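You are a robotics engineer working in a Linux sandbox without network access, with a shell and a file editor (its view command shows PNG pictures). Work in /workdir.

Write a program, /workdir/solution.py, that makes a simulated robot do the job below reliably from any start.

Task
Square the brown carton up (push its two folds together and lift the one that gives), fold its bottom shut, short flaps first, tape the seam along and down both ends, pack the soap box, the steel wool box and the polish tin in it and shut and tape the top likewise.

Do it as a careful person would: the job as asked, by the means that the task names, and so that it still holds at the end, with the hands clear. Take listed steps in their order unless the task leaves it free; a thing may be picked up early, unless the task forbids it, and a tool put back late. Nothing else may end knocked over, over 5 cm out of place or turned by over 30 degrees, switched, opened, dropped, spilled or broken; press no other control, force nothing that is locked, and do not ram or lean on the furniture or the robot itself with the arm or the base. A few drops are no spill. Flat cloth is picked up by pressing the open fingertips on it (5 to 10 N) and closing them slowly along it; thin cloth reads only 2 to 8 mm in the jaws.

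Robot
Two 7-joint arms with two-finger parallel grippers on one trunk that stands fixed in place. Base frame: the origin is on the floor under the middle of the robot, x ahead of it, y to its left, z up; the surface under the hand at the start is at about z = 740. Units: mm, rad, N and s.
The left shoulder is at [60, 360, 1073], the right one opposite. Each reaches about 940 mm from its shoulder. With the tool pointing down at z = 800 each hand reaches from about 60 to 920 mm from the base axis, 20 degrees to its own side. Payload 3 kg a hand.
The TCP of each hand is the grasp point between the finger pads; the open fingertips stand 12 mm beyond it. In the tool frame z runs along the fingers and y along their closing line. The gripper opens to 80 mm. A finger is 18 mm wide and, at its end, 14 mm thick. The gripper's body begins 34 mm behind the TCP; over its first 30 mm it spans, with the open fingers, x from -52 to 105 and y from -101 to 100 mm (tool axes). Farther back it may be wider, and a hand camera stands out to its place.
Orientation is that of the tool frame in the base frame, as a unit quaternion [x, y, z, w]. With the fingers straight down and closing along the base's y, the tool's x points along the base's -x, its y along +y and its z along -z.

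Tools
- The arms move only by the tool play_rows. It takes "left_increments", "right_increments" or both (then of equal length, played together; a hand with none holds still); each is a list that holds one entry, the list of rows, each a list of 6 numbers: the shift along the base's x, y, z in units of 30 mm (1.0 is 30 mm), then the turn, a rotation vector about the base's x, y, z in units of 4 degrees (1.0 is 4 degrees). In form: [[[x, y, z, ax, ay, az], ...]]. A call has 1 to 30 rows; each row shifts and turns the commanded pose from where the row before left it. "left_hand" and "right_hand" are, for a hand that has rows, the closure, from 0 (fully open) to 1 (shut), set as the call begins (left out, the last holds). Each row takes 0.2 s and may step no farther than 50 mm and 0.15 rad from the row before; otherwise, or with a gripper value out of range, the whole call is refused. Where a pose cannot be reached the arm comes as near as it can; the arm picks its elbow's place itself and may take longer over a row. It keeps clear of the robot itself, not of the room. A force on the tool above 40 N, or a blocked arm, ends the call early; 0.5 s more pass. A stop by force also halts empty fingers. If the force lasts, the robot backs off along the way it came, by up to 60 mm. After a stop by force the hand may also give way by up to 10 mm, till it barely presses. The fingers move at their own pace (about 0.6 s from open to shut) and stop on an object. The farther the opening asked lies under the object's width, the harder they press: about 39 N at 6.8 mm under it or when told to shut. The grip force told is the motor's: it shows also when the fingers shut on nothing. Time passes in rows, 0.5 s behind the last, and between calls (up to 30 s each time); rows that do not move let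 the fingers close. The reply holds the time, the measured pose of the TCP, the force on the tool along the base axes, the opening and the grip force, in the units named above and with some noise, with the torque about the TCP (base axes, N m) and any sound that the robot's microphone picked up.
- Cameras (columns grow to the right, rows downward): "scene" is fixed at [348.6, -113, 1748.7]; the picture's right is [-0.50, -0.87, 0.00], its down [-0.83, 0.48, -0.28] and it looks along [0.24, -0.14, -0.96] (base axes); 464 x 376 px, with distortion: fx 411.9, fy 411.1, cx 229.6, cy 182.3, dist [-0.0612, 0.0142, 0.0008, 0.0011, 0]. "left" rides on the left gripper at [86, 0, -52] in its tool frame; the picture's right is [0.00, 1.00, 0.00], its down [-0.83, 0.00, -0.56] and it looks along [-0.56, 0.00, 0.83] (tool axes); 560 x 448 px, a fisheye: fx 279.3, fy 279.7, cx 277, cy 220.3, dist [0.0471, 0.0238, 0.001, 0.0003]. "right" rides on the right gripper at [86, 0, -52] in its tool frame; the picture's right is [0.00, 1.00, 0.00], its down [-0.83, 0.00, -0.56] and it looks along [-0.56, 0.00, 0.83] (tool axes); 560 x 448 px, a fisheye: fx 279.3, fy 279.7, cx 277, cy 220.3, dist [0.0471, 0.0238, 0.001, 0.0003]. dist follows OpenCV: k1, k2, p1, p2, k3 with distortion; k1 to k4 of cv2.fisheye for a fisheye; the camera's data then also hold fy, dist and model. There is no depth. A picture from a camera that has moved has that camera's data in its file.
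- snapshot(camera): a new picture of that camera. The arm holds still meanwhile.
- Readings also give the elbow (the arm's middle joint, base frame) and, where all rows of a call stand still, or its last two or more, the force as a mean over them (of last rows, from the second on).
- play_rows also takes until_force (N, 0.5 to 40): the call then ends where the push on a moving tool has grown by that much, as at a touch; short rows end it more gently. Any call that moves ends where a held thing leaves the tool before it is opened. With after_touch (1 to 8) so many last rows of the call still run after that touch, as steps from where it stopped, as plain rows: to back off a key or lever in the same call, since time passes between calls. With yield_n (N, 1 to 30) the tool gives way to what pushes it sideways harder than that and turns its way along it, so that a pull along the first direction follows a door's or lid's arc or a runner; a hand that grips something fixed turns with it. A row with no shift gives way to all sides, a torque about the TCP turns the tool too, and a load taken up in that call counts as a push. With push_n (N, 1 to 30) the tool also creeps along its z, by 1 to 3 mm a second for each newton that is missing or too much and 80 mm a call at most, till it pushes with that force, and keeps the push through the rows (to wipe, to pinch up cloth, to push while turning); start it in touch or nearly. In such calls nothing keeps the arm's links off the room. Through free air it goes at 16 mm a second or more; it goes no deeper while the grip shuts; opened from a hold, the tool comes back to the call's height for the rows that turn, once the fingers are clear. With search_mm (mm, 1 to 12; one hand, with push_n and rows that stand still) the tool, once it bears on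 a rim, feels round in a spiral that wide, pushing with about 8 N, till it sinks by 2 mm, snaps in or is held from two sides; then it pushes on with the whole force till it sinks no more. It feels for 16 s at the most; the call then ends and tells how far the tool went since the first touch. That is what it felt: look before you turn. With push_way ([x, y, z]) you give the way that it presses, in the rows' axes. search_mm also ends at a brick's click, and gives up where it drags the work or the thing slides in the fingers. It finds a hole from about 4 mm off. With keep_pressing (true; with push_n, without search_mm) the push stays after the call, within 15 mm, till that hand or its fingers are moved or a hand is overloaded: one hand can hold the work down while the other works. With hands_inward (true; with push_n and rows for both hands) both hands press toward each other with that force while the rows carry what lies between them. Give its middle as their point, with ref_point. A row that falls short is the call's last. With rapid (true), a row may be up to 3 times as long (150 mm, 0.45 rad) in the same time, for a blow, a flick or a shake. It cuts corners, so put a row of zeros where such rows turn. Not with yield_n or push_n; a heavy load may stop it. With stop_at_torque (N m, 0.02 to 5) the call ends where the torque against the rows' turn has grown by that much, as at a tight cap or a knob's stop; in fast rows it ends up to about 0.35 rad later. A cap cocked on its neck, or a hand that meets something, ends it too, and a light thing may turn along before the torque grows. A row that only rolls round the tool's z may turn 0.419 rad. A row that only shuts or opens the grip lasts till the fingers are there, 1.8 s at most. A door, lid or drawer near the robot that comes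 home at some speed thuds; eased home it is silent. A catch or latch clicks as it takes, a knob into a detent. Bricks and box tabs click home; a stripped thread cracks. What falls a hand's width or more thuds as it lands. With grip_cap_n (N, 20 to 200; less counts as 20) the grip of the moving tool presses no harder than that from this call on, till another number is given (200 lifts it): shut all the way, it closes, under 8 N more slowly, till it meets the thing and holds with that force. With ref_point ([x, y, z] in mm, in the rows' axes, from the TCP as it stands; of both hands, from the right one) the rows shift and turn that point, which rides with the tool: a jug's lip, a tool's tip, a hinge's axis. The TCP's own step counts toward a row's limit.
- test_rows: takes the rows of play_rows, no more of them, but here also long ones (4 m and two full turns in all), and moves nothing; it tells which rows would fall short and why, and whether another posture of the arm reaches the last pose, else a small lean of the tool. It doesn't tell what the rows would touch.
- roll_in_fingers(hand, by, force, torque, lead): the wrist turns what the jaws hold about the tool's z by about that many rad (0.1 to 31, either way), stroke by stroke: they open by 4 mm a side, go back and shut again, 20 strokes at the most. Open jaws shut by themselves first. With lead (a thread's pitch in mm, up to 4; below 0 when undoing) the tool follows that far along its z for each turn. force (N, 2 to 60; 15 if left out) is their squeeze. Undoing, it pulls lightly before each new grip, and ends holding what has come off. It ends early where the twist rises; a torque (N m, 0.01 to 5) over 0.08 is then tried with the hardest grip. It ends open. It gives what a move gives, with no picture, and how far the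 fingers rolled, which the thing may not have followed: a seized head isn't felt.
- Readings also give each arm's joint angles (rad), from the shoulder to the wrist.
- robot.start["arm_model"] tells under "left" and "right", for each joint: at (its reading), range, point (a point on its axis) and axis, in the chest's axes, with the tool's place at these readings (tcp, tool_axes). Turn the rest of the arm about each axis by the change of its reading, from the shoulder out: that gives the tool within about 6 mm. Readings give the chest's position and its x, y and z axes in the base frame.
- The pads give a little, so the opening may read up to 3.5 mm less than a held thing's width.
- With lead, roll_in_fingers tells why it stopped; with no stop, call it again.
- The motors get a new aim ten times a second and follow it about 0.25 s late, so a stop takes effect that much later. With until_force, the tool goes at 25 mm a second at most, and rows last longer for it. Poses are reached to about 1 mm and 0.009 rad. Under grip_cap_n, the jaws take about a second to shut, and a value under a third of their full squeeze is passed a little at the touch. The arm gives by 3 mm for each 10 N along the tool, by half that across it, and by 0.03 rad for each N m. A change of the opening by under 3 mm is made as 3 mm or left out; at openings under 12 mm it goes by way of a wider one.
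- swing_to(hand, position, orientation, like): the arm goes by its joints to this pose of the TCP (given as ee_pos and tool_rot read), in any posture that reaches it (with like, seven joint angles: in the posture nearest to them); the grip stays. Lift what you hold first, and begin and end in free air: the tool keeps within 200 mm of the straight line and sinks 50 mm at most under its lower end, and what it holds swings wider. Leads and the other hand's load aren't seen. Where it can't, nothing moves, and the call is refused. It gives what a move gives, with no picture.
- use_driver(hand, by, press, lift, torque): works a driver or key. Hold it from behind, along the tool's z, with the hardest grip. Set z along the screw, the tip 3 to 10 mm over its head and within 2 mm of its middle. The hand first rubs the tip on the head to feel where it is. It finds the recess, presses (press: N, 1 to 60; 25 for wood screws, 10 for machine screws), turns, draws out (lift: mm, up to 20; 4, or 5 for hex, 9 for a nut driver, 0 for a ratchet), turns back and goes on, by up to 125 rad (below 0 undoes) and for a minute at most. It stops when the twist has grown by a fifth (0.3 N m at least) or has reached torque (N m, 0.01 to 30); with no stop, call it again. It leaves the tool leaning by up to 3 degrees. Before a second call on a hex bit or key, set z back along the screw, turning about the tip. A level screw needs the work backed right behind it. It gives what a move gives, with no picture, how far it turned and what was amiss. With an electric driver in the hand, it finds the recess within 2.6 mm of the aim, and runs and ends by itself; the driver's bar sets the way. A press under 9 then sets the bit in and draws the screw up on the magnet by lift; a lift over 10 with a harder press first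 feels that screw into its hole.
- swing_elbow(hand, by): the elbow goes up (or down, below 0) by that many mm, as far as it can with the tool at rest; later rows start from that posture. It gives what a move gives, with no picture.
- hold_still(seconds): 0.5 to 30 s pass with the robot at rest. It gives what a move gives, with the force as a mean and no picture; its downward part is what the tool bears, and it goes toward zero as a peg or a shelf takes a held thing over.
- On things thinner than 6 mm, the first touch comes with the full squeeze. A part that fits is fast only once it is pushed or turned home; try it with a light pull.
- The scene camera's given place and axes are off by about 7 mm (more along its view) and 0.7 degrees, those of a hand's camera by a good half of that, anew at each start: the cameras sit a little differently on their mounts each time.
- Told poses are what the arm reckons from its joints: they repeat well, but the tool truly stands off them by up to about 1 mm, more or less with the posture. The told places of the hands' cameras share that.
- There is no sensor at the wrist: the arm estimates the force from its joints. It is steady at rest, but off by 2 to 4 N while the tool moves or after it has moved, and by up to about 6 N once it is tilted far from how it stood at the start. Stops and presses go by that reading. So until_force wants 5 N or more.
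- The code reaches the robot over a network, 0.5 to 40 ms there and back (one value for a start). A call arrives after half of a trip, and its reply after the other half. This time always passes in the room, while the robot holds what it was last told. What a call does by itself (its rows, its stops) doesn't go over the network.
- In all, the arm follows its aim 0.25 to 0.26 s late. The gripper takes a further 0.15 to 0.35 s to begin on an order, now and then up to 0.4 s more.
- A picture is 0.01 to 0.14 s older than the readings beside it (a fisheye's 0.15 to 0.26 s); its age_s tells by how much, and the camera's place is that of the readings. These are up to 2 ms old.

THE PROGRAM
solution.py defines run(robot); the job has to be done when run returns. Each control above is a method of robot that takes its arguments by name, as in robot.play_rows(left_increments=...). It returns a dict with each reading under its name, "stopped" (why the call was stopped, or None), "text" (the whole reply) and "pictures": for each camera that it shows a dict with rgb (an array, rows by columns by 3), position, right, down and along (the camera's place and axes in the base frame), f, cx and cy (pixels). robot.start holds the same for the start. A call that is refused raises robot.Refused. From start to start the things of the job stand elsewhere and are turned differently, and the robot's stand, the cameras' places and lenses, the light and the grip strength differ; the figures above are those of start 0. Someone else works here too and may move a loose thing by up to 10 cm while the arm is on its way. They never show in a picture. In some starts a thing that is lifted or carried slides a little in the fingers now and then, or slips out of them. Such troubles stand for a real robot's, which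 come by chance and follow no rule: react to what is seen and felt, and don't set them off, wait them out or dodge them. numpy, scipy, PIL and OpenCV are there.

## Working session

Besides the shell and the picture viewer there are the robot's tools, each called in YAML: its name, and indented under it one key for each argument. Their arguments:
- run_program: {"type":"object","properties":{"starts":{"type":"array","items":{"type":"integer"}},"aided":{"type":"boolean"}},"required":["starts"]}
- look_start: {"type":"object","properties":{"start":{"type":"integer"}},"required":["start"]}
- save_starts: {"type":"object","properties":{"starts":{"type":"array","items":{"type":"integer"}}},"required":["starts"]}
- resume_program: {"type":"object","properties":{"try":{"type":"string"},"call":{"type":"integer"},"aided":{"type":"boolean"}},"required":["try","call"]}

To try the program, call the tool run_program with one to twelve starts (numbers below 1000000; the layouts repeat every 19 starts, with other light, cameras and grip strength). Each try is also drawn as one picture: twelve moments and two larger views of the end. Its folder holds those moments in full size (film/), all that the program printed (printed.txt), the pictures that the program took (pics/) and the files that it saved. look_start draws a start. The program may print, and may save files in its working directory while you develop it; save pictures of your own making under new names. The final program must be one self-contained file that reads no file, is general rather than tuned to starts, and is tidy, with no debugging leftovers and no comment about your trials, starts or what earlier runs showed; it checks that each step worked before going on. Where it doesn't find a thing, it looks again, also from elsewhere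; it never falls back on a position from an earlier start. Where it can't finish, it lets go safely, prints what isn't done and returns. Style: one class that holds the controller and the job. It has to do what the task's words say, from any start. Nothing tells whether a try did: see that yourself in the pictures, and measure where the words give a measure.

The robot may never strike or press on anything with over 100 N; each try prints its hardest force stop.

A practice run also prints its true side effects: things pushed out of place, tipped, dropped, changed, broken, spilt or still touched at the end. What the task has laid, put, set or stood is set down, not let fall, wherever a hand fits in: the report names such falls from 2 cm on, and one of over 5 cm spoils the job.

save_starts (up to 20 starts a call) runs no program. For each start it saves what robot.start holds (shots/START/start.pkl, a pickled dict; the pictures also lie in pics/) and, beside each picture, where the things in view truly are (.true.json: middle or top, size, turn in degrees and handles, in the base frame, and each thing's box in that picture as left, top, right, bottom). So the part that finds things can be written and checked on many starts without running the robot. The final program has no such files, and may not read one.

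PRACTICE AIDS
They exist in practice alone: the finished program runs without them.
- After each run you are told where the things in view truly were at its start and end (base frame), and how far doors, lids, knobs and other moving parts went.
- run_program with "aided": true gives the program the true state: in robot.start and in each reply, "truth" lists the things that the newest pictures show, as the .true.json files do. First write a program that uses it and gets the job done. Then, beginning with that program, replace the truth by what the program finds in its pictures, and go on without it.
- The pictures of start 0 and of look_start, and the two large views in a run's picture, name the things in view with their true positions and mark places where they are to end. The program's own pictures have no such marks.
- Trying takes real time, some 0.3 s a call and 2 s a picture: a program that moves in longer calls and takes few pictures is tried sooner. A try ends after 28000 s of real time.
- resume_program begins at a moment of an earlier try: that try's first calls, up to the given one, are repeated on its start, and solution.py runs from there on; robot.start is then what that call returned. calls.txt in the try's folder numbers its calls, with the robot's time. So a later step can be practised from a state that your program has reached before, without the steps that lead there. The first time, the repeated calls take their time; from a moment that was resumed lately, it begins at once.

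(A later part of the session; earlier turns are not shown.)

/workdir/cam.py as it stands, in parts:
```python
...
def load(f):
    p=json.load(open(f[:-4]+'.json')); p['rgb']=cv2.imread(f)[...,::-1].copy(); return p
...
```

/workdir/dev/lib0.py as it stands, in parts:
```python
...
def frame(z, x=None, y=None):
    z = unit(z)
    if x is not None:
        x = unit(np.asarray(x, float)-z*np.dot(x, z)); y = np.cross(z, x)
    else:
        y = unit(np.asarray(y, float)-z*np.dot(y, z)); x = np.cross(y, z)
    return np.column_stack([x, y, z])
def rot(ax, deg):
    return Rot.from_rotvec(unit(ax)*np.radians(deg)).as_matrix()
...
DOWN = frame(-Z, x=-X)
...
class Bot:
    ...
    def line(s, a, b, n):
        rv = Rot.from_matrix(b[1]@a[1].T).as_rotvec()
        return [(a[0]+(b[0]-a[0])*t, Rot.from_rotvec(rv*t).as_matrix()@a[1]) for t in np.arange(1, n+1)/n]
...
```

View /workdir/v/a.png

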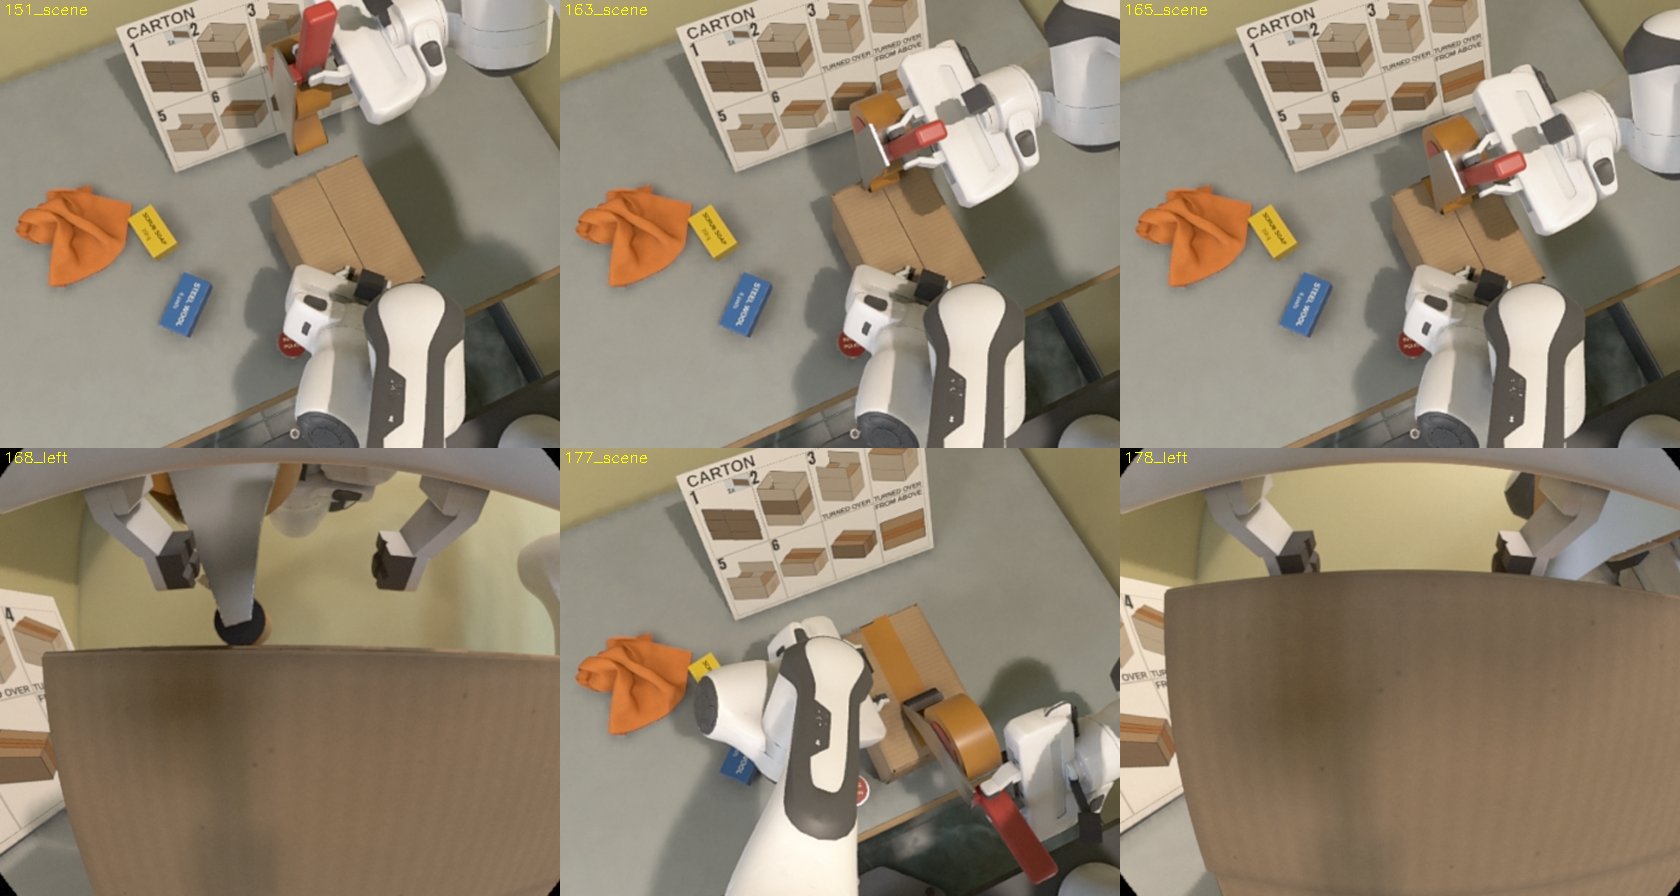

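```bash
cd /workdir
cat > kin.py <<'E'
import numpy as np, pickle
from scipy.spatial.transform import Rotation as Rot
_s=pickle.load(open('/workdir/shots/0/start.pkl','rb')); AM=_s['arm_model']; CH=np.array([0,0,1073.])
def rodr(a,t):
    K=np.array([[0,-a[2],a[1]],[a[2],0,-a[0]],[-a[1],a[0],0]]); return np.eye(3)+np.sin(t)*K+(1-np.cos(t))*K@K
class Arm:
    def __init__(s,h):
        m=AM[h]; s.h=h; s.at=np.array(m['at']); s.lim=np.array(m['range']); s.pt=np.array(m['point'])+CH
        s.ax=np.array(m['axis']); s.ax/=np.linalg.norm(s.ax,axis=1)[:,None]; s.tcp=np.array(m['tcp'])+CH; s.R=Rot.from_matrix(np.array(m['tool_axes']).T).as_matrix()
    def fk(s,q):
        R=np.eye(3); t=np.zeros(3); P=[];A=[]
        for i in range(7):
            P.append(R@s.pt[i]+t); A.append(R@s.ax[i])
            M=rodr(s.ax[i],q[i]-s.at[i]); t=t+R@(s.pt[i]-M@s.pt[i]); R=R@M
        return R@s.tcp+t,R@s.R,np.array(P),np.array(A)
    def ik(s,q,p,R,it=8,bias=0.0):
        q=q.copy()
        for _ in range(it):
            p0,R0,P,A=s.fk(q)
            e=np.r_[(p-p0)/1000,0.3*Rot.from_matrix(R@R0.T).as_rotvec()]
            if np.abs(e).max()<2e-4 and _>0: break
            J=np.vstack([np.cross(A,p0-P).T/1000,0.3*A.T])
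            u=(2*q-s.lim.sum(1))/(s.lim[:,1]-s.lim[:,0])
            Jp=J.T@np.linalg.inv(J@J.T+1e-5*np.eye(6))
            dq=Jp@e+(np.eye(7)-Jp@J)@(-bias*u**5)
            q=np.clip(q+dq*min(1,0.4/(np.abs(dq).max()+1e-9)),s.lim[:,0],s.lim[:,1])
        p0,R0,P,A=s.fk(q)
        return q,np.linalg.norm(p-p0)+300*Rot.from_matrix(R@R0.T).magnitude()
    def margin(s,q): return np.minimum(q-s.lim[:,0],s.lim[:,1]-q)
E
python3 - <<'E'
from kin import *
exec(open('dev/lib0.py').read())
np.set_printoptions(precision=2)
A=Arm('right'); b=Bot.__new__(Bot)
# compare with the real controller: start 0, first move of run 002
q=A.at.copy(); p,R,_,_=A.fk(q)
for g in b.line((p,R),(np.array([734.5,-312.4,1052.3]),Rot.from_quat([-0.062,0.987,0.08,0.122]).as_matrix()),10): q,e=A.ik(q,*g)
print(q,'real [0.003, 0.286, 0.038, 1.812, 0.213, 0.813, -0.213]')
L=Arm('left');q=L.at.copy(); p,R,_,_=L.fk(q)
for g in b.line((p,R),(np.array([450,400,1050]),DOWN),10): q,e=L.ik(q,*g)
print(q,'real [0.068, -0.463, -0.161, 2.592, -0.084, 1.007, -0.031]')
ROL=np.array([-186.5,-33.5,1])
for cx,cy,cz,psi in [(506,-195,919,0),(590,-195,919,0),(590,-195,845,0),(560,-195,919,20),(560,-50,845,20),(590,-50,919,0),(520,-100,919,35)]:
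    P=np.array([cx,cy,cz]); s=rot(Z,psi)@X; n=np.cross(Z,s)
    def gun(d,z,al):
        a=np.radians(al); R=frame(n,x=-s*np.cos(a)+Z*np.sin(a)); return P+s*d+Z*z-R@ROL,R
    q=A.at.copy(); cur=A.fk(q)[:2]; print(cx,cy,cz,psi)
    for i,g in enumerate([(np.array([520,-380,1150.]),rot(Z,10)@DOWN),gun(145,50,85),gun(125,-50,85),gun(-120,10,95),gun(-125,0,45),gun(-125,-55,45)]):
        for k in b.line(cur,g,15): q,e=A.ik(q,*k)
        cur=g
        if i in(2,4,5): print('  ',q,round(e,1),A.margin(q).min().round(2),A.fk(q)[2][3].round())
E
```

```text
[ 0.01  0.29  0.04  1.81  0.21  0.81 -0.21] real [0.003, 0.286, 0.038, 1.812, 0.213, 0.813, -0.213]
[ 0.07 -0.46 -0.17  2.59 -0.09  1.01 -0.03] real [0.068, -0.463, -0.161, 2.592, -0.084, 1.007, -0.031]
506 -195 919 0
   [-0.07  0.39 -0.01  1.96  1.52  1.63  0.7 ] 0.0 1.08 [ 257. -375. 1333.]
   [-0.2  -0.86 -0.09  3.04  1.35  1.71  0.02] 109.1 0.0 [-122. -331. 1342.]
   [-0.37 -0.56  0.13  3.04  1.38  1.76 -0.27] 85.0 0.0 [ -27. -315. 1385.]
590 -195 919 0
   [-0.11  0.62  0.05  1.61  1.51  1.61  0.82] 0.0 1.11 [ 309. -383. 1282.]
   [-0.17 -0.43 -0.01  2.9   1.43  1.68 -0.13] 0.2 0.14 [   5. -352. 1395.]
   [-0.16 -0.23 -0.    2.89  1.42  1.65 -0.31] 0.0 0.15 [  68. -362. 1399.]
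590 -195 845 0
   [-0.12  0.75  0.06  1.59  1.49  1.59  0.72] 0.0 0.98 [ 334. -388. 1249.]
   [-0.18 -0.16  0.02  2.88  1.42  1.64 -0.37] 0.1 0.16 [  92. -364. 1398.]
   [-0.18  0.07  0.03  2.82  1.42  1.61 -0.54] 0.0 0.21 [ 162. -377. 1383.]
560 -195 919 20
   [-0.07  0.73  0.09  1.43  1.32  1.83  0.87] 0.0 1.0 [ 332. -373. 1253.]
   [-0.28 -0.17 -0.11  2.63  0.95  1.99 -0.24] 0.3 0.4 [  85. -376. 1398.]
   [-0.27 -0.02 -0.1   2.63  0.93  1.91 -0.37] 0.0 0.4 [ 131. -388. 1390.]
560 -50 845 20
   [0.07 0.91 0.22 1.33 1.35 1.58 0.84] 0.0 0.82 [ 357. -321. 1203.]
   [-0.11 -0.02  0.18  2.71  1.32  1.69 -0.35] 0.1 0.33 [ 137. -354. 1390.]
   [-0.1   0.17  0.18  2.67  1.3   1.62 -0.48] 0.0 0.37 [ 194. -359. 1371.]
590 -50 919 0
   [0.04 0.65 0.17 1.58 1.6  1.37 0.83] 0.0 1.08 [ 315. -336. 1276.]
   [ 0.09 -0.38  0.3   2.85  1.93  1.43 -0.13] 0.0 0.19 [  13. -340. 1395.]
   [ 0.07 -0.19  0.31  2.84  1.93  1.45 -0.31] 0.0 0.2 [  75. -334. 1398.]
520 -100 919 35
   [0.07 0.78 0.19 1.36 1.24 1.84 0.9 ] 0.0 0.95 [ 338. -324. 1240.]
   [-0.19 -0.1  -0.01  2.55  0.89  2.05 -0.27] 0.3 0.49 [ 111. -370. 1395.]
   [-0.18  0.04  0.    2.55  0.86  1.95 -0.38] 0.0 0.48 [ 154. -377. 1385.]
```

```bash
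cd /workdir && ls && cat dev/lib0.py && cat mk.sh && ls runs
```

```text
__pycache__
cam.py
dev
g.py
kin.py
lg
mk.sh
pics
runs
shots
solution.py
start0
tab.py
v
import time, json, pickle, os
import numpy as np, cv2
from scipy.spatial.transform import Rotation as Rot, Slerp

def unit(v):
    v = np.asarray(v, float); return v/np.linalg.norm(v)
def frame(z, x=None, y=None):
    z = unit(z)
    if x is not None:
        x = unit(np.asarray(x, float)-z*np.dot(x, z)); y = np.cross(z, x)
    else:
        y = unit(np.asarray(y, float)-z*np.dot(y, z)); x = np.cross(y, z)
    return np.column_stack([x, y, z])
def rot(ax, deg):
    return Rot.from_rotvec(unit(ax)*np.radians(deg)).as_matrix()
X, Y, Z = np.eye(3)
DOWN = frame(-Z, x=-X)
np.set_printoptions(precision=1, suppress=True, linewidth=200)

class Bot:
    def __init__(s, robot):
        s.r = robot; s.o = robot.start; s.cmd = {}; s.truth = {}; s.n = 0
        s.take(s.o)
        for h in ('left', 'right'): s.sync(h)
    def take(s, o):
        s.o = {**s.o, **o}
        for t in (o.get('truth') or []):
            s.truth[t['name']] = t
        return o
    def pose(s, h):
        return np.array(s.o[h+'_ee_pos'], float), Rot.from_quat(s.o[h+'_tool_rot']).as_matrix()
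    def force(s, h): return np.array(s.o[h+'_force'], float)
    def sync(s, h): s.cmd[h] = s.pose(h)
    def snap(s, cam):
        s.n += 1
        return s.take(s.r.snapshot(camera=cam))['pictures'][cam]
    def play(s, paths, grip={}, **kw):
        n = max(len(p) for p in paths.values())
        for a in range(0, n, 30):
            args = dict(kw)
            for h, path in paths.items():
                path = list(path)+[path[-1]]*(n-len(path))
                p0, R0 = s.cmd[h]; rows = []
                for p, R in path[a:a+30]:
                    rows.append([*((p-p0)/30), *(np.degrees(Rot.from_matrix(R@R0.T).as_rotvec())/4)])
                    p0, R0 = p, R
                args[h+'_increments'] = [[[float(v) for v in r] for r in rows]]
                if h in grip: args[h+'_hand'] = float(np.clip(1-grip[h]/80, 0, 1))
                s.cmd[h] = (p0, R0)
            s.n += 1
            o = s.take(s.r.play_rows(**args))
            s.notes(o)
            if o['stopped']:
                for h in paths: s.sync(h)
                return o
        return o
    def notes(s, o):
        for l in o['text'].split('\n'):
            if not l.startswith(('left_', 'right_', 'chest', 't:', 'left joints', 'right joints', 'stops so')): s.log('   note@%d:' % s.n, l)
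    def log(s, *a):
        with open('log.txt', 'a') as f: print(*a, file=f)
    def state(s, tag=''):
        T = {t['name']: t for t in s.o.get('truth') or []}
        c = T.get('brown carton')
        o = '%s @%d ' % (tag, s.n)
        for h in ('left', 'right'): o += '%s e%s F%s w%.1f ' % (h[0], s.pose(h)[0]-s.cmd[h][0], s.force(h), s.o[h+'_width'])
        if c: o += '| C%s y%s t%s ' % ([int(v) for v in c['centre']], c.get('yaw'), c.get('tilt'))
        o += ' '.join(''.join(w[0] for w in n.split()[2:])+'%d' % T[n]['now'] for n in sorted(T, key=lambda n: n.split()[::-1]) if 'now' in T[n])
        s.log(o)
    def line(s, a, b, n):
        rv = Rot.from_matrix(b[1]@a[1].T).as_rotvec()
        return [(a[0]+(b[0]-a[0])*t, Rot.from_rotvec(rv*t).as_matrix()@a[1]) for t in np.arange(1, n+1)/n]
    def move(s, left=None, right=None, step=35, turn=0.13, grip={}, hold=0, **kw):
        goals = {h: (np.asarray(g[0], float), g[1] if g[1] is not None else s.cmd[h][1]) for h, g in (('left', left), ('right', right)) if g is not None}
        for h in grip: goals.setdefault(h, s.cmd[h])
        n = 1
        for h, (p, R) in goals.items():
            n = max(n, int(np.ceil(np.linalg.norm(p-s.cmd[h][0])/step)), int(np.ceil(Rot.from_matrix(R@s.cmd[h][1].T).magnitude()/turn)))
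        return s.play({h: s.line(s.cmd[h], g, n)+[g]*hold for h, g in goals.items()}, grip, **kw)
    def cam_pose(s, eye, target, up):
        """tool pose that puts the hand camera at eye, looking at target; the fingers lie toward up."""
        a = unit(np.asarray(target, float)-eye); d = unit(np.asarray(up, float)-a*np.dot(up, a))
        C = np.column_stack([np.cross(d, a), d, a])
        Ct = np.column_stack([[0, 1, 0], [-0.827, 0, -0.562], [-0.562, 0, 0.827]])
        R = Rot.from_matrix(C@Ct.T).as_matrix()
        return np.asarray(eye, float)-R@[86, 0, -52], R
#!/bin/bash
cd /workdir; rm -f solution.py; for f in "$@"; do cat dev/$f.py >> solution.py; done; python3 -m py_compile solution.py
002_start0
003_start0
004_start9
005_start9
006_start9
007_start9
008_start9
009_start9
010_start9
011_start9
012_start9
013_start9
```

```bash
cd /workdir && cat dev/e1.py && cat kin.py && cat cam.py && cat g.py && cat tab.py
```

```text
def run(robot):
    b = Bot(robot)
    b.cmd['left']=(b.cmd['left'][0]-4.8*Z,b.cmd['left'][1])
    P=np.array([506.5,-195.5,918.75]); s=rot(Z,0.8)@X; n=np.cross(Z,s)
    ROL=np.array([-186.5,-33.5,1])
    def gun(d,z,al):
        a=np.radians(al); R=frame(n,x=-s*np.cos(a)+Z*np.sin(a))
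        return P+s*d+Z*z-R@ROL,R
    def st(t):
        p,M=b.pose('right'); p=p+M@ROL-P; c=b.truth['brown carton']
        b.log(t,'@',b.n,'rol',p,'F',b.force('right'),b.o['right_moment'],'LF',b.force('left'),c['centre'],c['yaw'],c['tilt'],[b.truth['brown carton %s bottom flap'%k]['now'] for k in ('front','back')],[t for k,t in b.truth.items() if 'tape' in k and 'gun' not in k])
    def go(d,z,al,step=6):
        o=b.move(left=b.cmd['left'],right=gun(d,z,al),step=step,hold=2,turn=0.06); st('go %s %s %s'%(d,z,al)); assert not o['stopped']
    b.move(left=b.cmd['left'],right=([520,-380,1150],None))
    b.move(left=b.cmd['left'],right=gun(145,50,85),hold=1); st('above')
    b.snap('scene'); b.log(b.truth['red tape gun'])
    E=113.5+12
    go(E+12,-45,85,15); go(E,-45,85); go(E-4,-45,85); go(E-8,-45,85); go(E-8,-25,85); go(E-8,-5,85)
    go(E-10,2,85,3); go(E-16,8,85,3); go(90,8,85); go(60,8,80)
    b.snap('scene')
    go(20,8,80)
    b.snap('scene')
    R2=frame(-n*np.cos(np.radians(40))-Z*np.sin(np.radians(40)),x=-Z)
    H=lambda dz:(P+30*s+48*n+dz*Z-R2@[9,0,12],R2)
    b.move(left=(b.cmd['left'][0]+[0,20,20],None),right=b.cmd['right'],step=8,hold=1); st('left off')
    b.move(left=H(20),right=b.cmd['right'],grip={'left':70},step=15); b.snap('left')
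    b.move(left=H(-5),right=b.cmd['right'],step=8,hold=2); st('left on')
    go(-40,8,60); go(-105,8,40); go(-E+10,6,40,3); go(-E+5,-3,40,3); go(-E+5,-25,40); go(-E+5,-55,40)
    b.snap('scene'); b.snap('left')
import numpy as np, pickle
from scipy.spatial.transform import Rotation as Rot
_s=pickle.load(open('/workdir/shots/0/start.pkl','rb')); AM=_s['arm_model']; CH=np.array([0,0,1073.])
def rodr(a,t):
    K=np.array([[0,-a[2],a[1]],[a[2],0,-a[0]],[-a[1],a[0],0]]); return np.eye(3)+np.sin(t)*K+(1-np.cos(t))*K@K
class Arm:
    def __init__(s,h):
        m=AM[h]; s.h=h; s.at=np.array(m['at']); s.lim=np.array(m['range']); s.pt=np.array(m['point'])+CH
        s.ax=np.array(m['axis']); s.ax/=np.linalg.norm(s.ax,axis=1)[:,None]; s.tcp=np.array(m['tcp'])+CH; s.R=Rot.from_matrix(np.array(m['tool_axes']).T).as_matrix()
    def fk(s,q):
        R=np.eye(3); t=np.zeros(3); P=[];A=[]
        for i in range(7):
            P.append(R@s.pt[i]+t); A.append(R@s.ax[i])
            M=rodr(s.ax[i],q[i]-s.at[i]); t=t+R@(s.pt[i]-M@s.pt[i]); R=R@M
        return R@s.tcp+t,R@s.R,np.array(P),np.array(A)
    def ik(s,q,p,R,it=8,bias=0.0):
        q=q.copy()
        for _ in range(it):
            p0,R0,P,A=s.fk(q)
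            e=np.r_[(p-p0)/1000,0.3*Rot.from_matrix(R@R0.T).as_rotvec()]
            if np.abs(e).max()<2e-4 and _>0: break
            J=np.vstack([np.cross(A,p0-P).T/1000,0.3*A.T])
            u=(2*q-s.lim.sum(1))/(s.lim[:,1]-s.lim[:,0])
            Jp=J.T@np.linalg.inv(J@J.T+1e-5*np.eye(6))
            dq=Jp@e+(np.eye(7)-Jp@J)@(-bias*u**5)
            q=np.clip(q+dq*min(1,0.4/(np.abs(dq).max()+1e-9)),s.lim[:,0],s.lim[:,1])
        p0,R0,P,A=s.fk(q)
        return q,np.linalg.norm(p-p0)+300*Rot.from_matrix(R@R0.T).magnitude()
    def margin(s,q): return np.minimum(q-s.lim[:,0],s.lim[:,1]-q)
import json, numpy as np, cv2, pickle
def load(f):
    p=json.load(open(f[:-4]+'.json')); p['rgb']=cv2.imread(f)[...,::-1].copy(); return p
def project(p,P):
    d=np.asarray(P,float)-np.asarray(p['position'])
    x,y,z=d@np.asarray(p['right']),d@np.asarray(p['down']),d@np.asarray(p['along'])
    k=p.get('dist',[0]*5)
    if p.get('model')=='fisheye':
        r=np.hypot(x,y)+1e-9; t=np.arctan2(r,z); t2=t*t
        s=t*(1+t2*(k[0]+t2*(k[1]+t2*(k[2]+t2*k[3]))))/r; u,v=x*s,y*s
    else:
        z=np.maximum(z,1); x,y=x/z,y/z; r2=x*x+y*y; s=1+r2*(k[0]+r2*(k[1]+r2*k[4]))
        u=x*s+2*k[2]*x*y+k[3]*(r2+2*x*x); v=y*s+k[2]*(r2+2*y*y)+2*k[3]*x*y
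    return np.stack([p['f']*u+p['cx'],p.get('fy',p['f'])*v+p['cy']],-1)
def ray(p,uv):
    uv=np.asarray(uv,float).reshape(-1,1,2); K=np.array([[p['f'],0,p['cx']],[0,p.get('fy',p['f']),p['cy']],[0,0,1]])
    n=(cv2.fisheye.undistortPoints if p['model']=='fisheye' else cv2.undistortPoints)(uv,K,np.array(p['dist'],float))[:,0]
    d=n[:,:1]*p['right']+n[:,1:]*p['down']+np.asarray(p['along']); return d/np.linalg.norm(d,axis=1)[:,None]
def onz(p,uv,z):
    d=ray(p,uv); return np.asarray(p['position'])+d*((z-p['position'][2])/d[:,2:])
def ortho(p,o,a,b,ra,rb,s,grid=0):
    """picture right = a, picture up = b"""
    A,B=np.meshgrid(np.arange(ra[0],ra[1],1/s),np.arange(rb[1],rb[0],-1/s))
    uv=project(p,np.asarray(o)+A[...,None]*np.asarray(a)+B[...,None]*np.asarray(b)).astype(np.float32)
    im=cv2.remap(p['rgb'][...,::-1].copy(),uv[...,0],uv[...,1],cv2.INTER_CUBIC)
    im=(255*(im/255.)**0.65).astype(np.uint8)
    if grid:
        g=im.copy()
        for v in range(int(np.ceil(ra[0]/grid))*grid,int(ra[1]),grid):
            c=int(round((v-ra[0])*s)); cv2.line(g,(c,0),(c,9999),(255,255,0),1); cv2.putText(im,str(v),(c+1,10),0,0.35,(0,255,255),1)
        for v in range(int(np.ceil(rb[0]/grid))*grid,int(rb[1]),grid):
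            c=int(round((rb[1]-v)*s)); cv2.line(g,(0,c),(9999,c),(255,255,0),1); cv2.putText(im,str(v),(0,c-1),0,0.35,(0,255,255),1)
        im=cv2.addWeighted(im,0.8,g,0.2,0)
    return im
#!/usr/bin/env python3
# g.py out cols scale files...   (hand pictures are turned upright)
import sys, numpy as np, cv2
out,n,sc=sys.argv[1],int(sys.argv[2]),float(sys.argv[3])
L=[]
for f in sys.argv[4:]:
    im=cv2.imread(f)
    if '_left' in f or '_right' in f: im=im[::-1,::-1]
    im=cv2.resize(im,(int(560*sc),int(448*sc)),interpolation=cv2.INTER_CUBIC if sc>=0.83 else cv2.INTER_AREA)
    im=(255*(im/255.)**0.75).astype(np.uint8)
    cv2.putText(im,f.split('/')[-1][:-4],(3,14),0,0.5,(0,255,255),1)
    L.append(im)
while len(L)%n: L.append(L[0]*0)
cv2.imwrite('v/'+out+'.png',np.vstack([np.hstack(L[i:i+n]) for i in range(0,len(L),n)]))
import json,pickle,numpy as np
for i in range(19):
    th={}
    for c in ['scene','left','right']:
        for t in json.load(open(f'shots/{i}/pics/000_{c}.true.json'))['things']: th[t['name']]=t
    s=pickle.load(open(f'shots/{i}/start.pkl','rb'))
    print(i,'chest',s['chest position'],'cam',s['pictures']['scene']['position'],round(s['pictures']['scene']['f']),'L',s['left_ee_pos'],'R',s['right_ee_pos'])
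    o=''
    for n in ['brown carton','red tape gun','soap box','steel wool box','polish tin']:
        t=th.get(n)
        if t: o+=f"  {n.split()[-2]} {[int(v) for v in t['centre']]} {[int(v) for v in t['size']]} {t['yaw']:.0f}"
    print(o, 'cloth',th.get('orange cloth',{}).get('centre'), [ (n[13:],th[n]['now']) for n in th if 'wall' in n], [n for n in th if not any(k in n for k in ['carton','gun','soap','steel','polish','cloth'])])
```

```bash
cd /workdir && python3 tab.py; ls runs/013_start9 runs/013_start9/film; cat shots/9/pics/000_scene.true.json | head -c 5000
```

```text
0 chest [0.1, 0.3, 1073.0] cam [ 348.6 -113.  1748.7] 412 L [615.6, 117.5, 1002.9] R [493.9, -372.5, 1042.4]
  brown [503, -245, 742] [220, 101, 4] -79  tape [574, -586, 769] [307, 125, 58] 10  soap [667, -18, 757] [90, 50, 34] 109  wool [487, -31, 760] [100, 52, 40] 38  polish [499, 118, 756] [56, 56, 32] -109 cloth [763.0, 180.0, 766.0] [('back wall', 178.0), ('left wall', 2.0)] []
1 chest [0.1, -0.1, 1073.0] cam [ 357.3   56.7 1776.1] 360 L [582.9, 262.7, 1066.5] R [611.1, -177.8, 1049.5]
  brown [638, -104, 742] [220, 101, 4] -111  tape [674, -436, 769] [307, 125, 58] 10  soap [642, 129, 757] [90, 50, 34] 114  wool [500, 129, 760] [100, 52, 40] -99  polish [532, 297, 756] [56, 56, 32] -150 cloth [863.0, 330.0, 766.0] [('back wall', 178.0), ('left wall', 2.0)] []
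2 chest [0.0, -0.0, 1073.0] cam [ 485.8 -238.7 1735.6] 442 L [639.4, 158.0, 1015.4] R [467.4, -218.9, 1004.7]
  brown [641, -180, 742] [220, 101, 4] -105  soap [749, 34, 757] [90, 50, 34] -2  wool [636, 163, 760] [100, 52, 40] -76  polish [529, -4, 756] [56, 56, 32] 131 cloth [863.0, 230.0, 766.0] [('back wall', 178.0), ('left wall', 2.0)] []
3 chest [-0.0, 0.1, 1073.0] cam [ -91.6  -14.7 1493.7] 244 L [528.8, 169.6, 1059.0] R [547.3, -249.1, 1066.4]
  brown [498, -136, 742] [220, 101, 4] -90  tape [524, -486, 769] [307, 125, 58] 10  soap [595, 85, 757] [90, 50, 34] -90  wool [312, 101, 760] [100, 52, 40] 78  polish [562, 205, 756] [56, 56, 32] 74 cloth [713.0, 280.0, 766.0] [('back wall', 178.0), ('left wall', 2.0)] []
4 chest [-0.1, -0.1, 1072.9] cam [ 413.2  -34.7 1747.6] 407 L [489.1, 245.3, 976.2] R [663.7, -210.9, 1070.4]
  brown [570, -93, 742] [220, 101, 4] -67  tape [624, -436, 769] [307, 125, 58] 10  soap [550, 175, 757] [90, 50, 34] -143  wool [770, 112, 760] [100, 52, 40] -83  polish [425, 245, 756] [56, 56, 32] 68 cloth [813.0, 330.0, 766.0] [('back wall', 178.0), ('left wall', 2.0)] []
5 chest [-0.0, -0.1, 1072.9] cam [ 279.2  106.4 1696.1] 376 L [653.5, 154.8, 1036.0] R [451.2, -278.2, 1030.5]
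  brown [458, -188, 742] [220, 101, 4] -66  tape [574, -536, 769] [307, 125, 58] 10  soap [558, 33, 757] [90, 50, 34] -25  wool [405, 148, 760] [100, 52, 40] 173  polish [668, 81, 756] [56, 56, 32] -11 cloth [763.0, 230.0, 766.0] [('back wall', 178.0), ('left wall', 2.0)] []
6 chest [0.0, 0.0, 1072.9] cam [ 242.9  173.6 1696.4] 361 L [542.2, 372.5, 1050.8] R [656.0, -137.7, 1044.8]
  brown [541, -51, 742] [220, 101, 4] -111  tape [624, -386, 769] [307, 125, 58] 10  soap [746, 198, 757] [90, 50, 34] -65  wool [542, 336, 760] [100, 52, 40] 19  polish [578, 176, 756] [56, 56, 32] 75 cloth [813.0, 380.0, 766.0] [('left wall', 2.0), ('back wall', 178.0)] []
7 chest [0.1, -0.0, 1073.0] cam [ 410.7   45.6 1701.6] 384 L [499.0, 219.4, 1049.0] R [573.6, -240.7, 1061.4]
  brown [596, -45, 742] [220, 101, 4] -65  tape [674, -386, 769] [307, 125, 58] 10  soap [791, 126, 757] [90, 50, 34] 63  wool [671, 261, 760] [100, 52, 40] -85  polish [499, 142, 756] [56, 56, 32] 133 cloth None [('back wall', 178.0), ('left wall', 2.0)] []
8 chest [-0.0, -0.1, 1073.1] cam [ 461.2   93.1 1725.3] 380 L [518.0, 277.5, 1030.9] R [506.3, -125.9, 1016.9]
  brown [634, -38, 742] [220, 101, 4] -107  tape [674, -386, 769] [307, 125, 58] 10  soap [743, 171, 757] [90, 50, 34] 71  wool [650, 286, 760] [100, 52, 40] 14  polish [490, 176, 756] [56, 56, 32] 151 cloth [863.0, 380.0, 766.0] [('back wall', 178.0), ('left wall', 2.0)] []
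9 chest [-0.1, 0.1, 1072.9] cam [ 333.3   -6.8 1722.7] 460 L [621.4, 228.0, 1066.4] R [430.6, -309.0, 1053.3]
  brown [593, -142, 742] [220, 101, 4] -113  tape [574, -536, 769] [307, 125, 58] 10  soap [680, 79, 757] [90, 50, 34] -169  wool [537, 79, 760] [100, 52, 40] 134  polish [403, -63, 756] [56, 56, 32] -105 cloth [763.0, 230.0, 766.0] [('back wall', 178.0), ('left wall', 2.0)] []
10 chest [0.0, -0.1, 1073.0] cam [ 280.7   77.4 1703.2] 416 L [676.3, 178.5, 1040.5] R [420.5, -308.9, 986.5]
  brown [489, -182, 742] [220, 101, 4] -96  tape [574, -536, 769] [307, 125, 58] 10  soap [697, 60, 757] [90, 50, 34] -21  wool [422, 26, 760] [100, 52, 40] 142  polish [509, 201, 756] [56, 56, 32] -99 cloth [763.0, 230.0, 766.0] [('back wall', 178.0), ('left wall', 2.0)] []
11 chest [-0.0, -0.1, 1073.0] cam [ 278.7  102.1 2053.1] 482 L [481.9, 267.6, 1079.0] R [503.0, -186.6, 1051.9]
  brown [660, -5, 742] [220, 101, 4] -90  tape [724, -386, 769] [307, 125, 58] 10  soap [705, 173, 757] [90, 50, 34] 142  wool [642, 293, 760] [100, 52, 40] 139  polish [545, 182, 756] [56, 56, 32] 101 cloth None [('back wall', 178.0), ('left wall', 2.0)] []
12 chest [-0.2, 0.1, 1072.9] cam [ 397.7  -42.9 1770.7] 405 L [491.5, 215.6, 996.5] R [516.6, -223.1, 1074.8]
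  brown [668, -170, 742] [220, 101, 4] -93  soap [764, 33, 757] [90, 50, 34] -165  wool [670, 160, 760] [100, 52, 40] 163  polish [538, 138, 756] [56, 56, 32] 89 cloth [863.0, 230.0, 766.0] [('back wall', 178.0), ('left wall', 2.0)] []
13 chest [-0.1, 0.1, 1073.1] cam [ 333.4   47.  1704.7] 368 L [467.1, 244.8, 1023.2] R [553.7, -240.3, 977.0]
  brown [538, -71, 742] [220, 101, 4] -108  tape [624, -436, 769] [307, 125, 58] 10  soap [742, 82, 757] [90, 50, 34] -96  wool [578, 250, 760] [100, 52, 40] -158  polish [550, 124, 756] [56, 56, 32] 125 cloth [813.0, 330.0, 766.0] [('back wall', 178.0), ('left wall', 2.0)] []
14 chest [-0.1, -0.0, 1073.1] cam [ 380.1  213.5 1710.8] 452 L [454.4, 238.5, 987.8] R [611.0, -178.5, 1024.1]
  brown [560, -55, 742] [220, 101, 4] -90  tape [624, -436, 769] [307, 125, 58] 10  soap [726, 125, 757] [90, 50, 34] 179  wool [590, 234, 760] [100, 52, 40] -121  polish [598, 101, 756] [56, 56, 32] -130 cloth [813.0, 330.0, 766.0] [('back wall', 178.0), ('left wall', 2.0)] []
15 chest [-0.1, 0.0, 1073.1] cam [ 282.2   39.1 1710.8] 429 L [633.5, 214.3, 995.1] R [561.6, -308.7, 1036.6]
  brown [527, -139, 742] [220, 101, 4] -96  tape [624, -536, 769] [307, 125, 58] 10  soap [700, 51, 757] [90, 50, 34] -154  wool [581, 59, 760] [100, 52, 40] -95  polish [496, 76, 756] [56, 56, 32] -159 cloth [813.0, 230.0, 766.0] [('back wall', 178.0), ('left wall', 2.0)] []
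16 chest [-0.1, 0.1, 1073.0] cam [ 195.6   63.9 2026.3] 482 L [528.4, 191.4, 1008.6] R [551.2, -240.5, 1061.1]
  brown [573, -100, 742] [220, 101, 4] -72  tape [624, -436, 769] [307, 125, 58] 10  soap [770, 69, 757] [90, 50, 34] 161  wool [635, 197, 760] [100, 52, 40] 155  polish [564, 93, 756] [56, 56, 32] -18 cloth [813.0, 330.0, 766.0] [('back wall', 178.0), ('left wall', 2.0)] []
17 chest [0.0, -0.1, 1072.9] cam [ 408.3   27.1 1794.7] 295 L [582.1, 280.8, 1043.0] R [491.6, -208.4, 1039.0]
  brown [593, -106, 742] [220, 101, 4] -73  tape [574, -486, 769] [307, 125, 58] 10  soap [622, 86, 757] [90, 50, 34] 14  wool [405, 131, 760] [100, 52, 40] 96  polish [576, 188, 756] [56, 56, 32] -86 cloth [763.0, 280.0, 766.0] [('back wall', 178.0), ('left wall', 2.0)] []
18 chest [0.1, -0.1, 1073.0] cam [ 174.1   74.5 1743.6] 361 L [671.4, 149.4, 1060.2] R [442.2, -275.0, 978.7]
  brown [421, -221, 742] [220, 101, 4] -76  tape [524, -536, 769] [307, 125, 58] 10  soap [525, 120, 757] [90, 50, 34] -98  wool [493, -12, 760] [100, 52, 40] -25  polish [337, 95, 756] [56, 56, 32] 177 cloth [713.0, 230.0, 766.0] [('back wall', 178.0), ('left wall', 2.0)] []
runs/013_start9:
calls.txt
film
film.png
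log.txt
pics
printed.txt
solution.py

runs/013_start9/film:
00_178s.png
01_190s.png
02_200s.png
03_223s.png
04_236s.png
05_250s.png
06_250s.png
07_264s.png
08_267s.png
09_285s.png
10_291s.png
11_291s.png
{"time_s": 0.0, "things": [{"name": "brown carton", "centre": [593.0, -142.0, 742.0], "size": [220.0, 101.0, 4.0], "yaw": -113.0, "tilt": 0, "foot_top_z": [740.0, 743.0]}, {"name": "soap box", "centre": [680.0, 79.0, 757.0], "size": [90.0, 50.0, 34.0], "yaw": -169.0, "tilt": 0, "foot_top_z": [740.0, 774.0], "box": [110, 172, 153, 220]}, {"name": "brown carton inside", "top": [552.0, -124.0, 818.0], "size": [208.0, 138.0], "yaw": -113.0}, {"name": "steel wool box", "centre": [537.0, 79.0, 760.0], "size": [100.0, 52.0, 40.0], "yaw": 134.0, "tilt": 0, "foot_top_z": [740.0, 780.0], "box": [132, 228, 176, 283]}, {"name": "polish tin", "centre": [403.0, -63.0, 756.0], "size": [56.0, 56.0, 32.0], "yaw": -105.0, "tilt": 0, "foot_top_z": [740.0, 772.0], "box": [229, 274, 257, 301]}, {"name": "brown carton back bottom flap", "centre": [452.0, -245.0, 751.0], "handles": [[411.0, -266.0, 751.0]], "moves": "turns", "axis": [-0.4, -0.92, 0.0], "pivot": [488.0, -260.0, 751.0], "now": 0.0, "shut_open": [90.0, 0.0], "box": [259, 214, 360, 250]}, {"name": "brown carton back wall", "centre": [534.0, -280.0, 751.0], "moves": "turns", "axis": [-0.92, 0.4, 0.0], "pivot": [491.0, -381.0, 749.0], "now": 178.0, "shut_open": [90.0, 0.0], "box": [256, 170, 360, 216]}, {"name": "orange cloth", "centre": [763.0, 230.0, 766.0], "corners": [[666.0, 288.0, 758.0], [688.0, 148.0, 743.0], [829.0, 168.0, 748.0], [778.0, 312.0, 787.0]], "top_z": 811.0, "own_corners": [[837.0, 193.0, 743.0], [753.0, 278.0, 743.0], [665.0, 285.0, 743.0], [762.0, 106.0, 743.0]], "lies_open": 0.28, "box": [47, 155, 110, 241]},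 {"name": "brown carton back top flap", "centre": [616.0, -315.0, 751.0], "handles": [[643.0, -327.0, 751.0]], "moves": "turns", "axis": [0.4, 0.92, 0.0], "pivot": [581.0, -300.0, 751.0], "now": 0.0, "shut_open": [90.0, 0.0], "box": [258, 139, 353, 171]}, {"name": "brown carton front bottom flap", "centre": [512.0, -107.0, 742.0], "handles": [[498.0, -62.0, 742.0]], "moves": "turns", "axis": [0.4, 0.92, 0.0], "pivot": [547.0, -122.0, 742.0], "now": 0.0, "shut_open": [90.0, 0.0], "box": [191, 216, 290, 252]}, {"name": "brown carton left bottom flap", "centre": [529.0, -76.0, 748.0], "handles": [[492.0, -86.0, 749.0]], "moves": "turns", "axis": [-0.4, -0.92, 0.03], "pivot": [564.0, -91.0, 748.0], "now": 0.0, "shut_open": [90.0, 0.0], "box": [190, 214, 258, 249]}, {"name": "red tape gun", "centre": [574.0, -536.0, 769.0], "size": [307.0, 125.0, 58.0], "yaw": 10.0, "tilt": 0, "foot_top_z": [740.0, 798.0], "handles": [[485.0, -569.0, 769.0]], "box": [360, 65, 411, 145]}, {"name": "brown carton left wall", "centre": [607.0, -110.0, 748.0], "moves": "turns", "axis": [-0.92, 0.4, 0.0], "pivot": [578.0, -179.0, 749.0], "now": 2.0, "shut_open": [90.0, 0.0], "box": [189, 172, 258, 215]}, {"name": "brown carton front top flap", "centre": [675.0, -177.0, 742.0], "handles": [[702.0, -189.0, 742.0]], "moves": "turns", "axis": [-0.4, -0.92, 0.0], "pivot": [640.0, -162.0, 742.0], "now": 0.0, "shut_open": [90.0, 0.0], "box": [192, 142, 258, 171]}, {"name": "brown carton left top flap", "centre": [685.0, -143.0, 748.0], "handles": [[713.0, -155.0, 748.0]], "moves": "turns", "axis": [0.4, 0.92, -0.03], "pivot": [650.0, -128.0, 748.0], "now": 0.0, "shut_open": [90.0, 0.0], "box": [191, 142, 256, 174]}]}
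```

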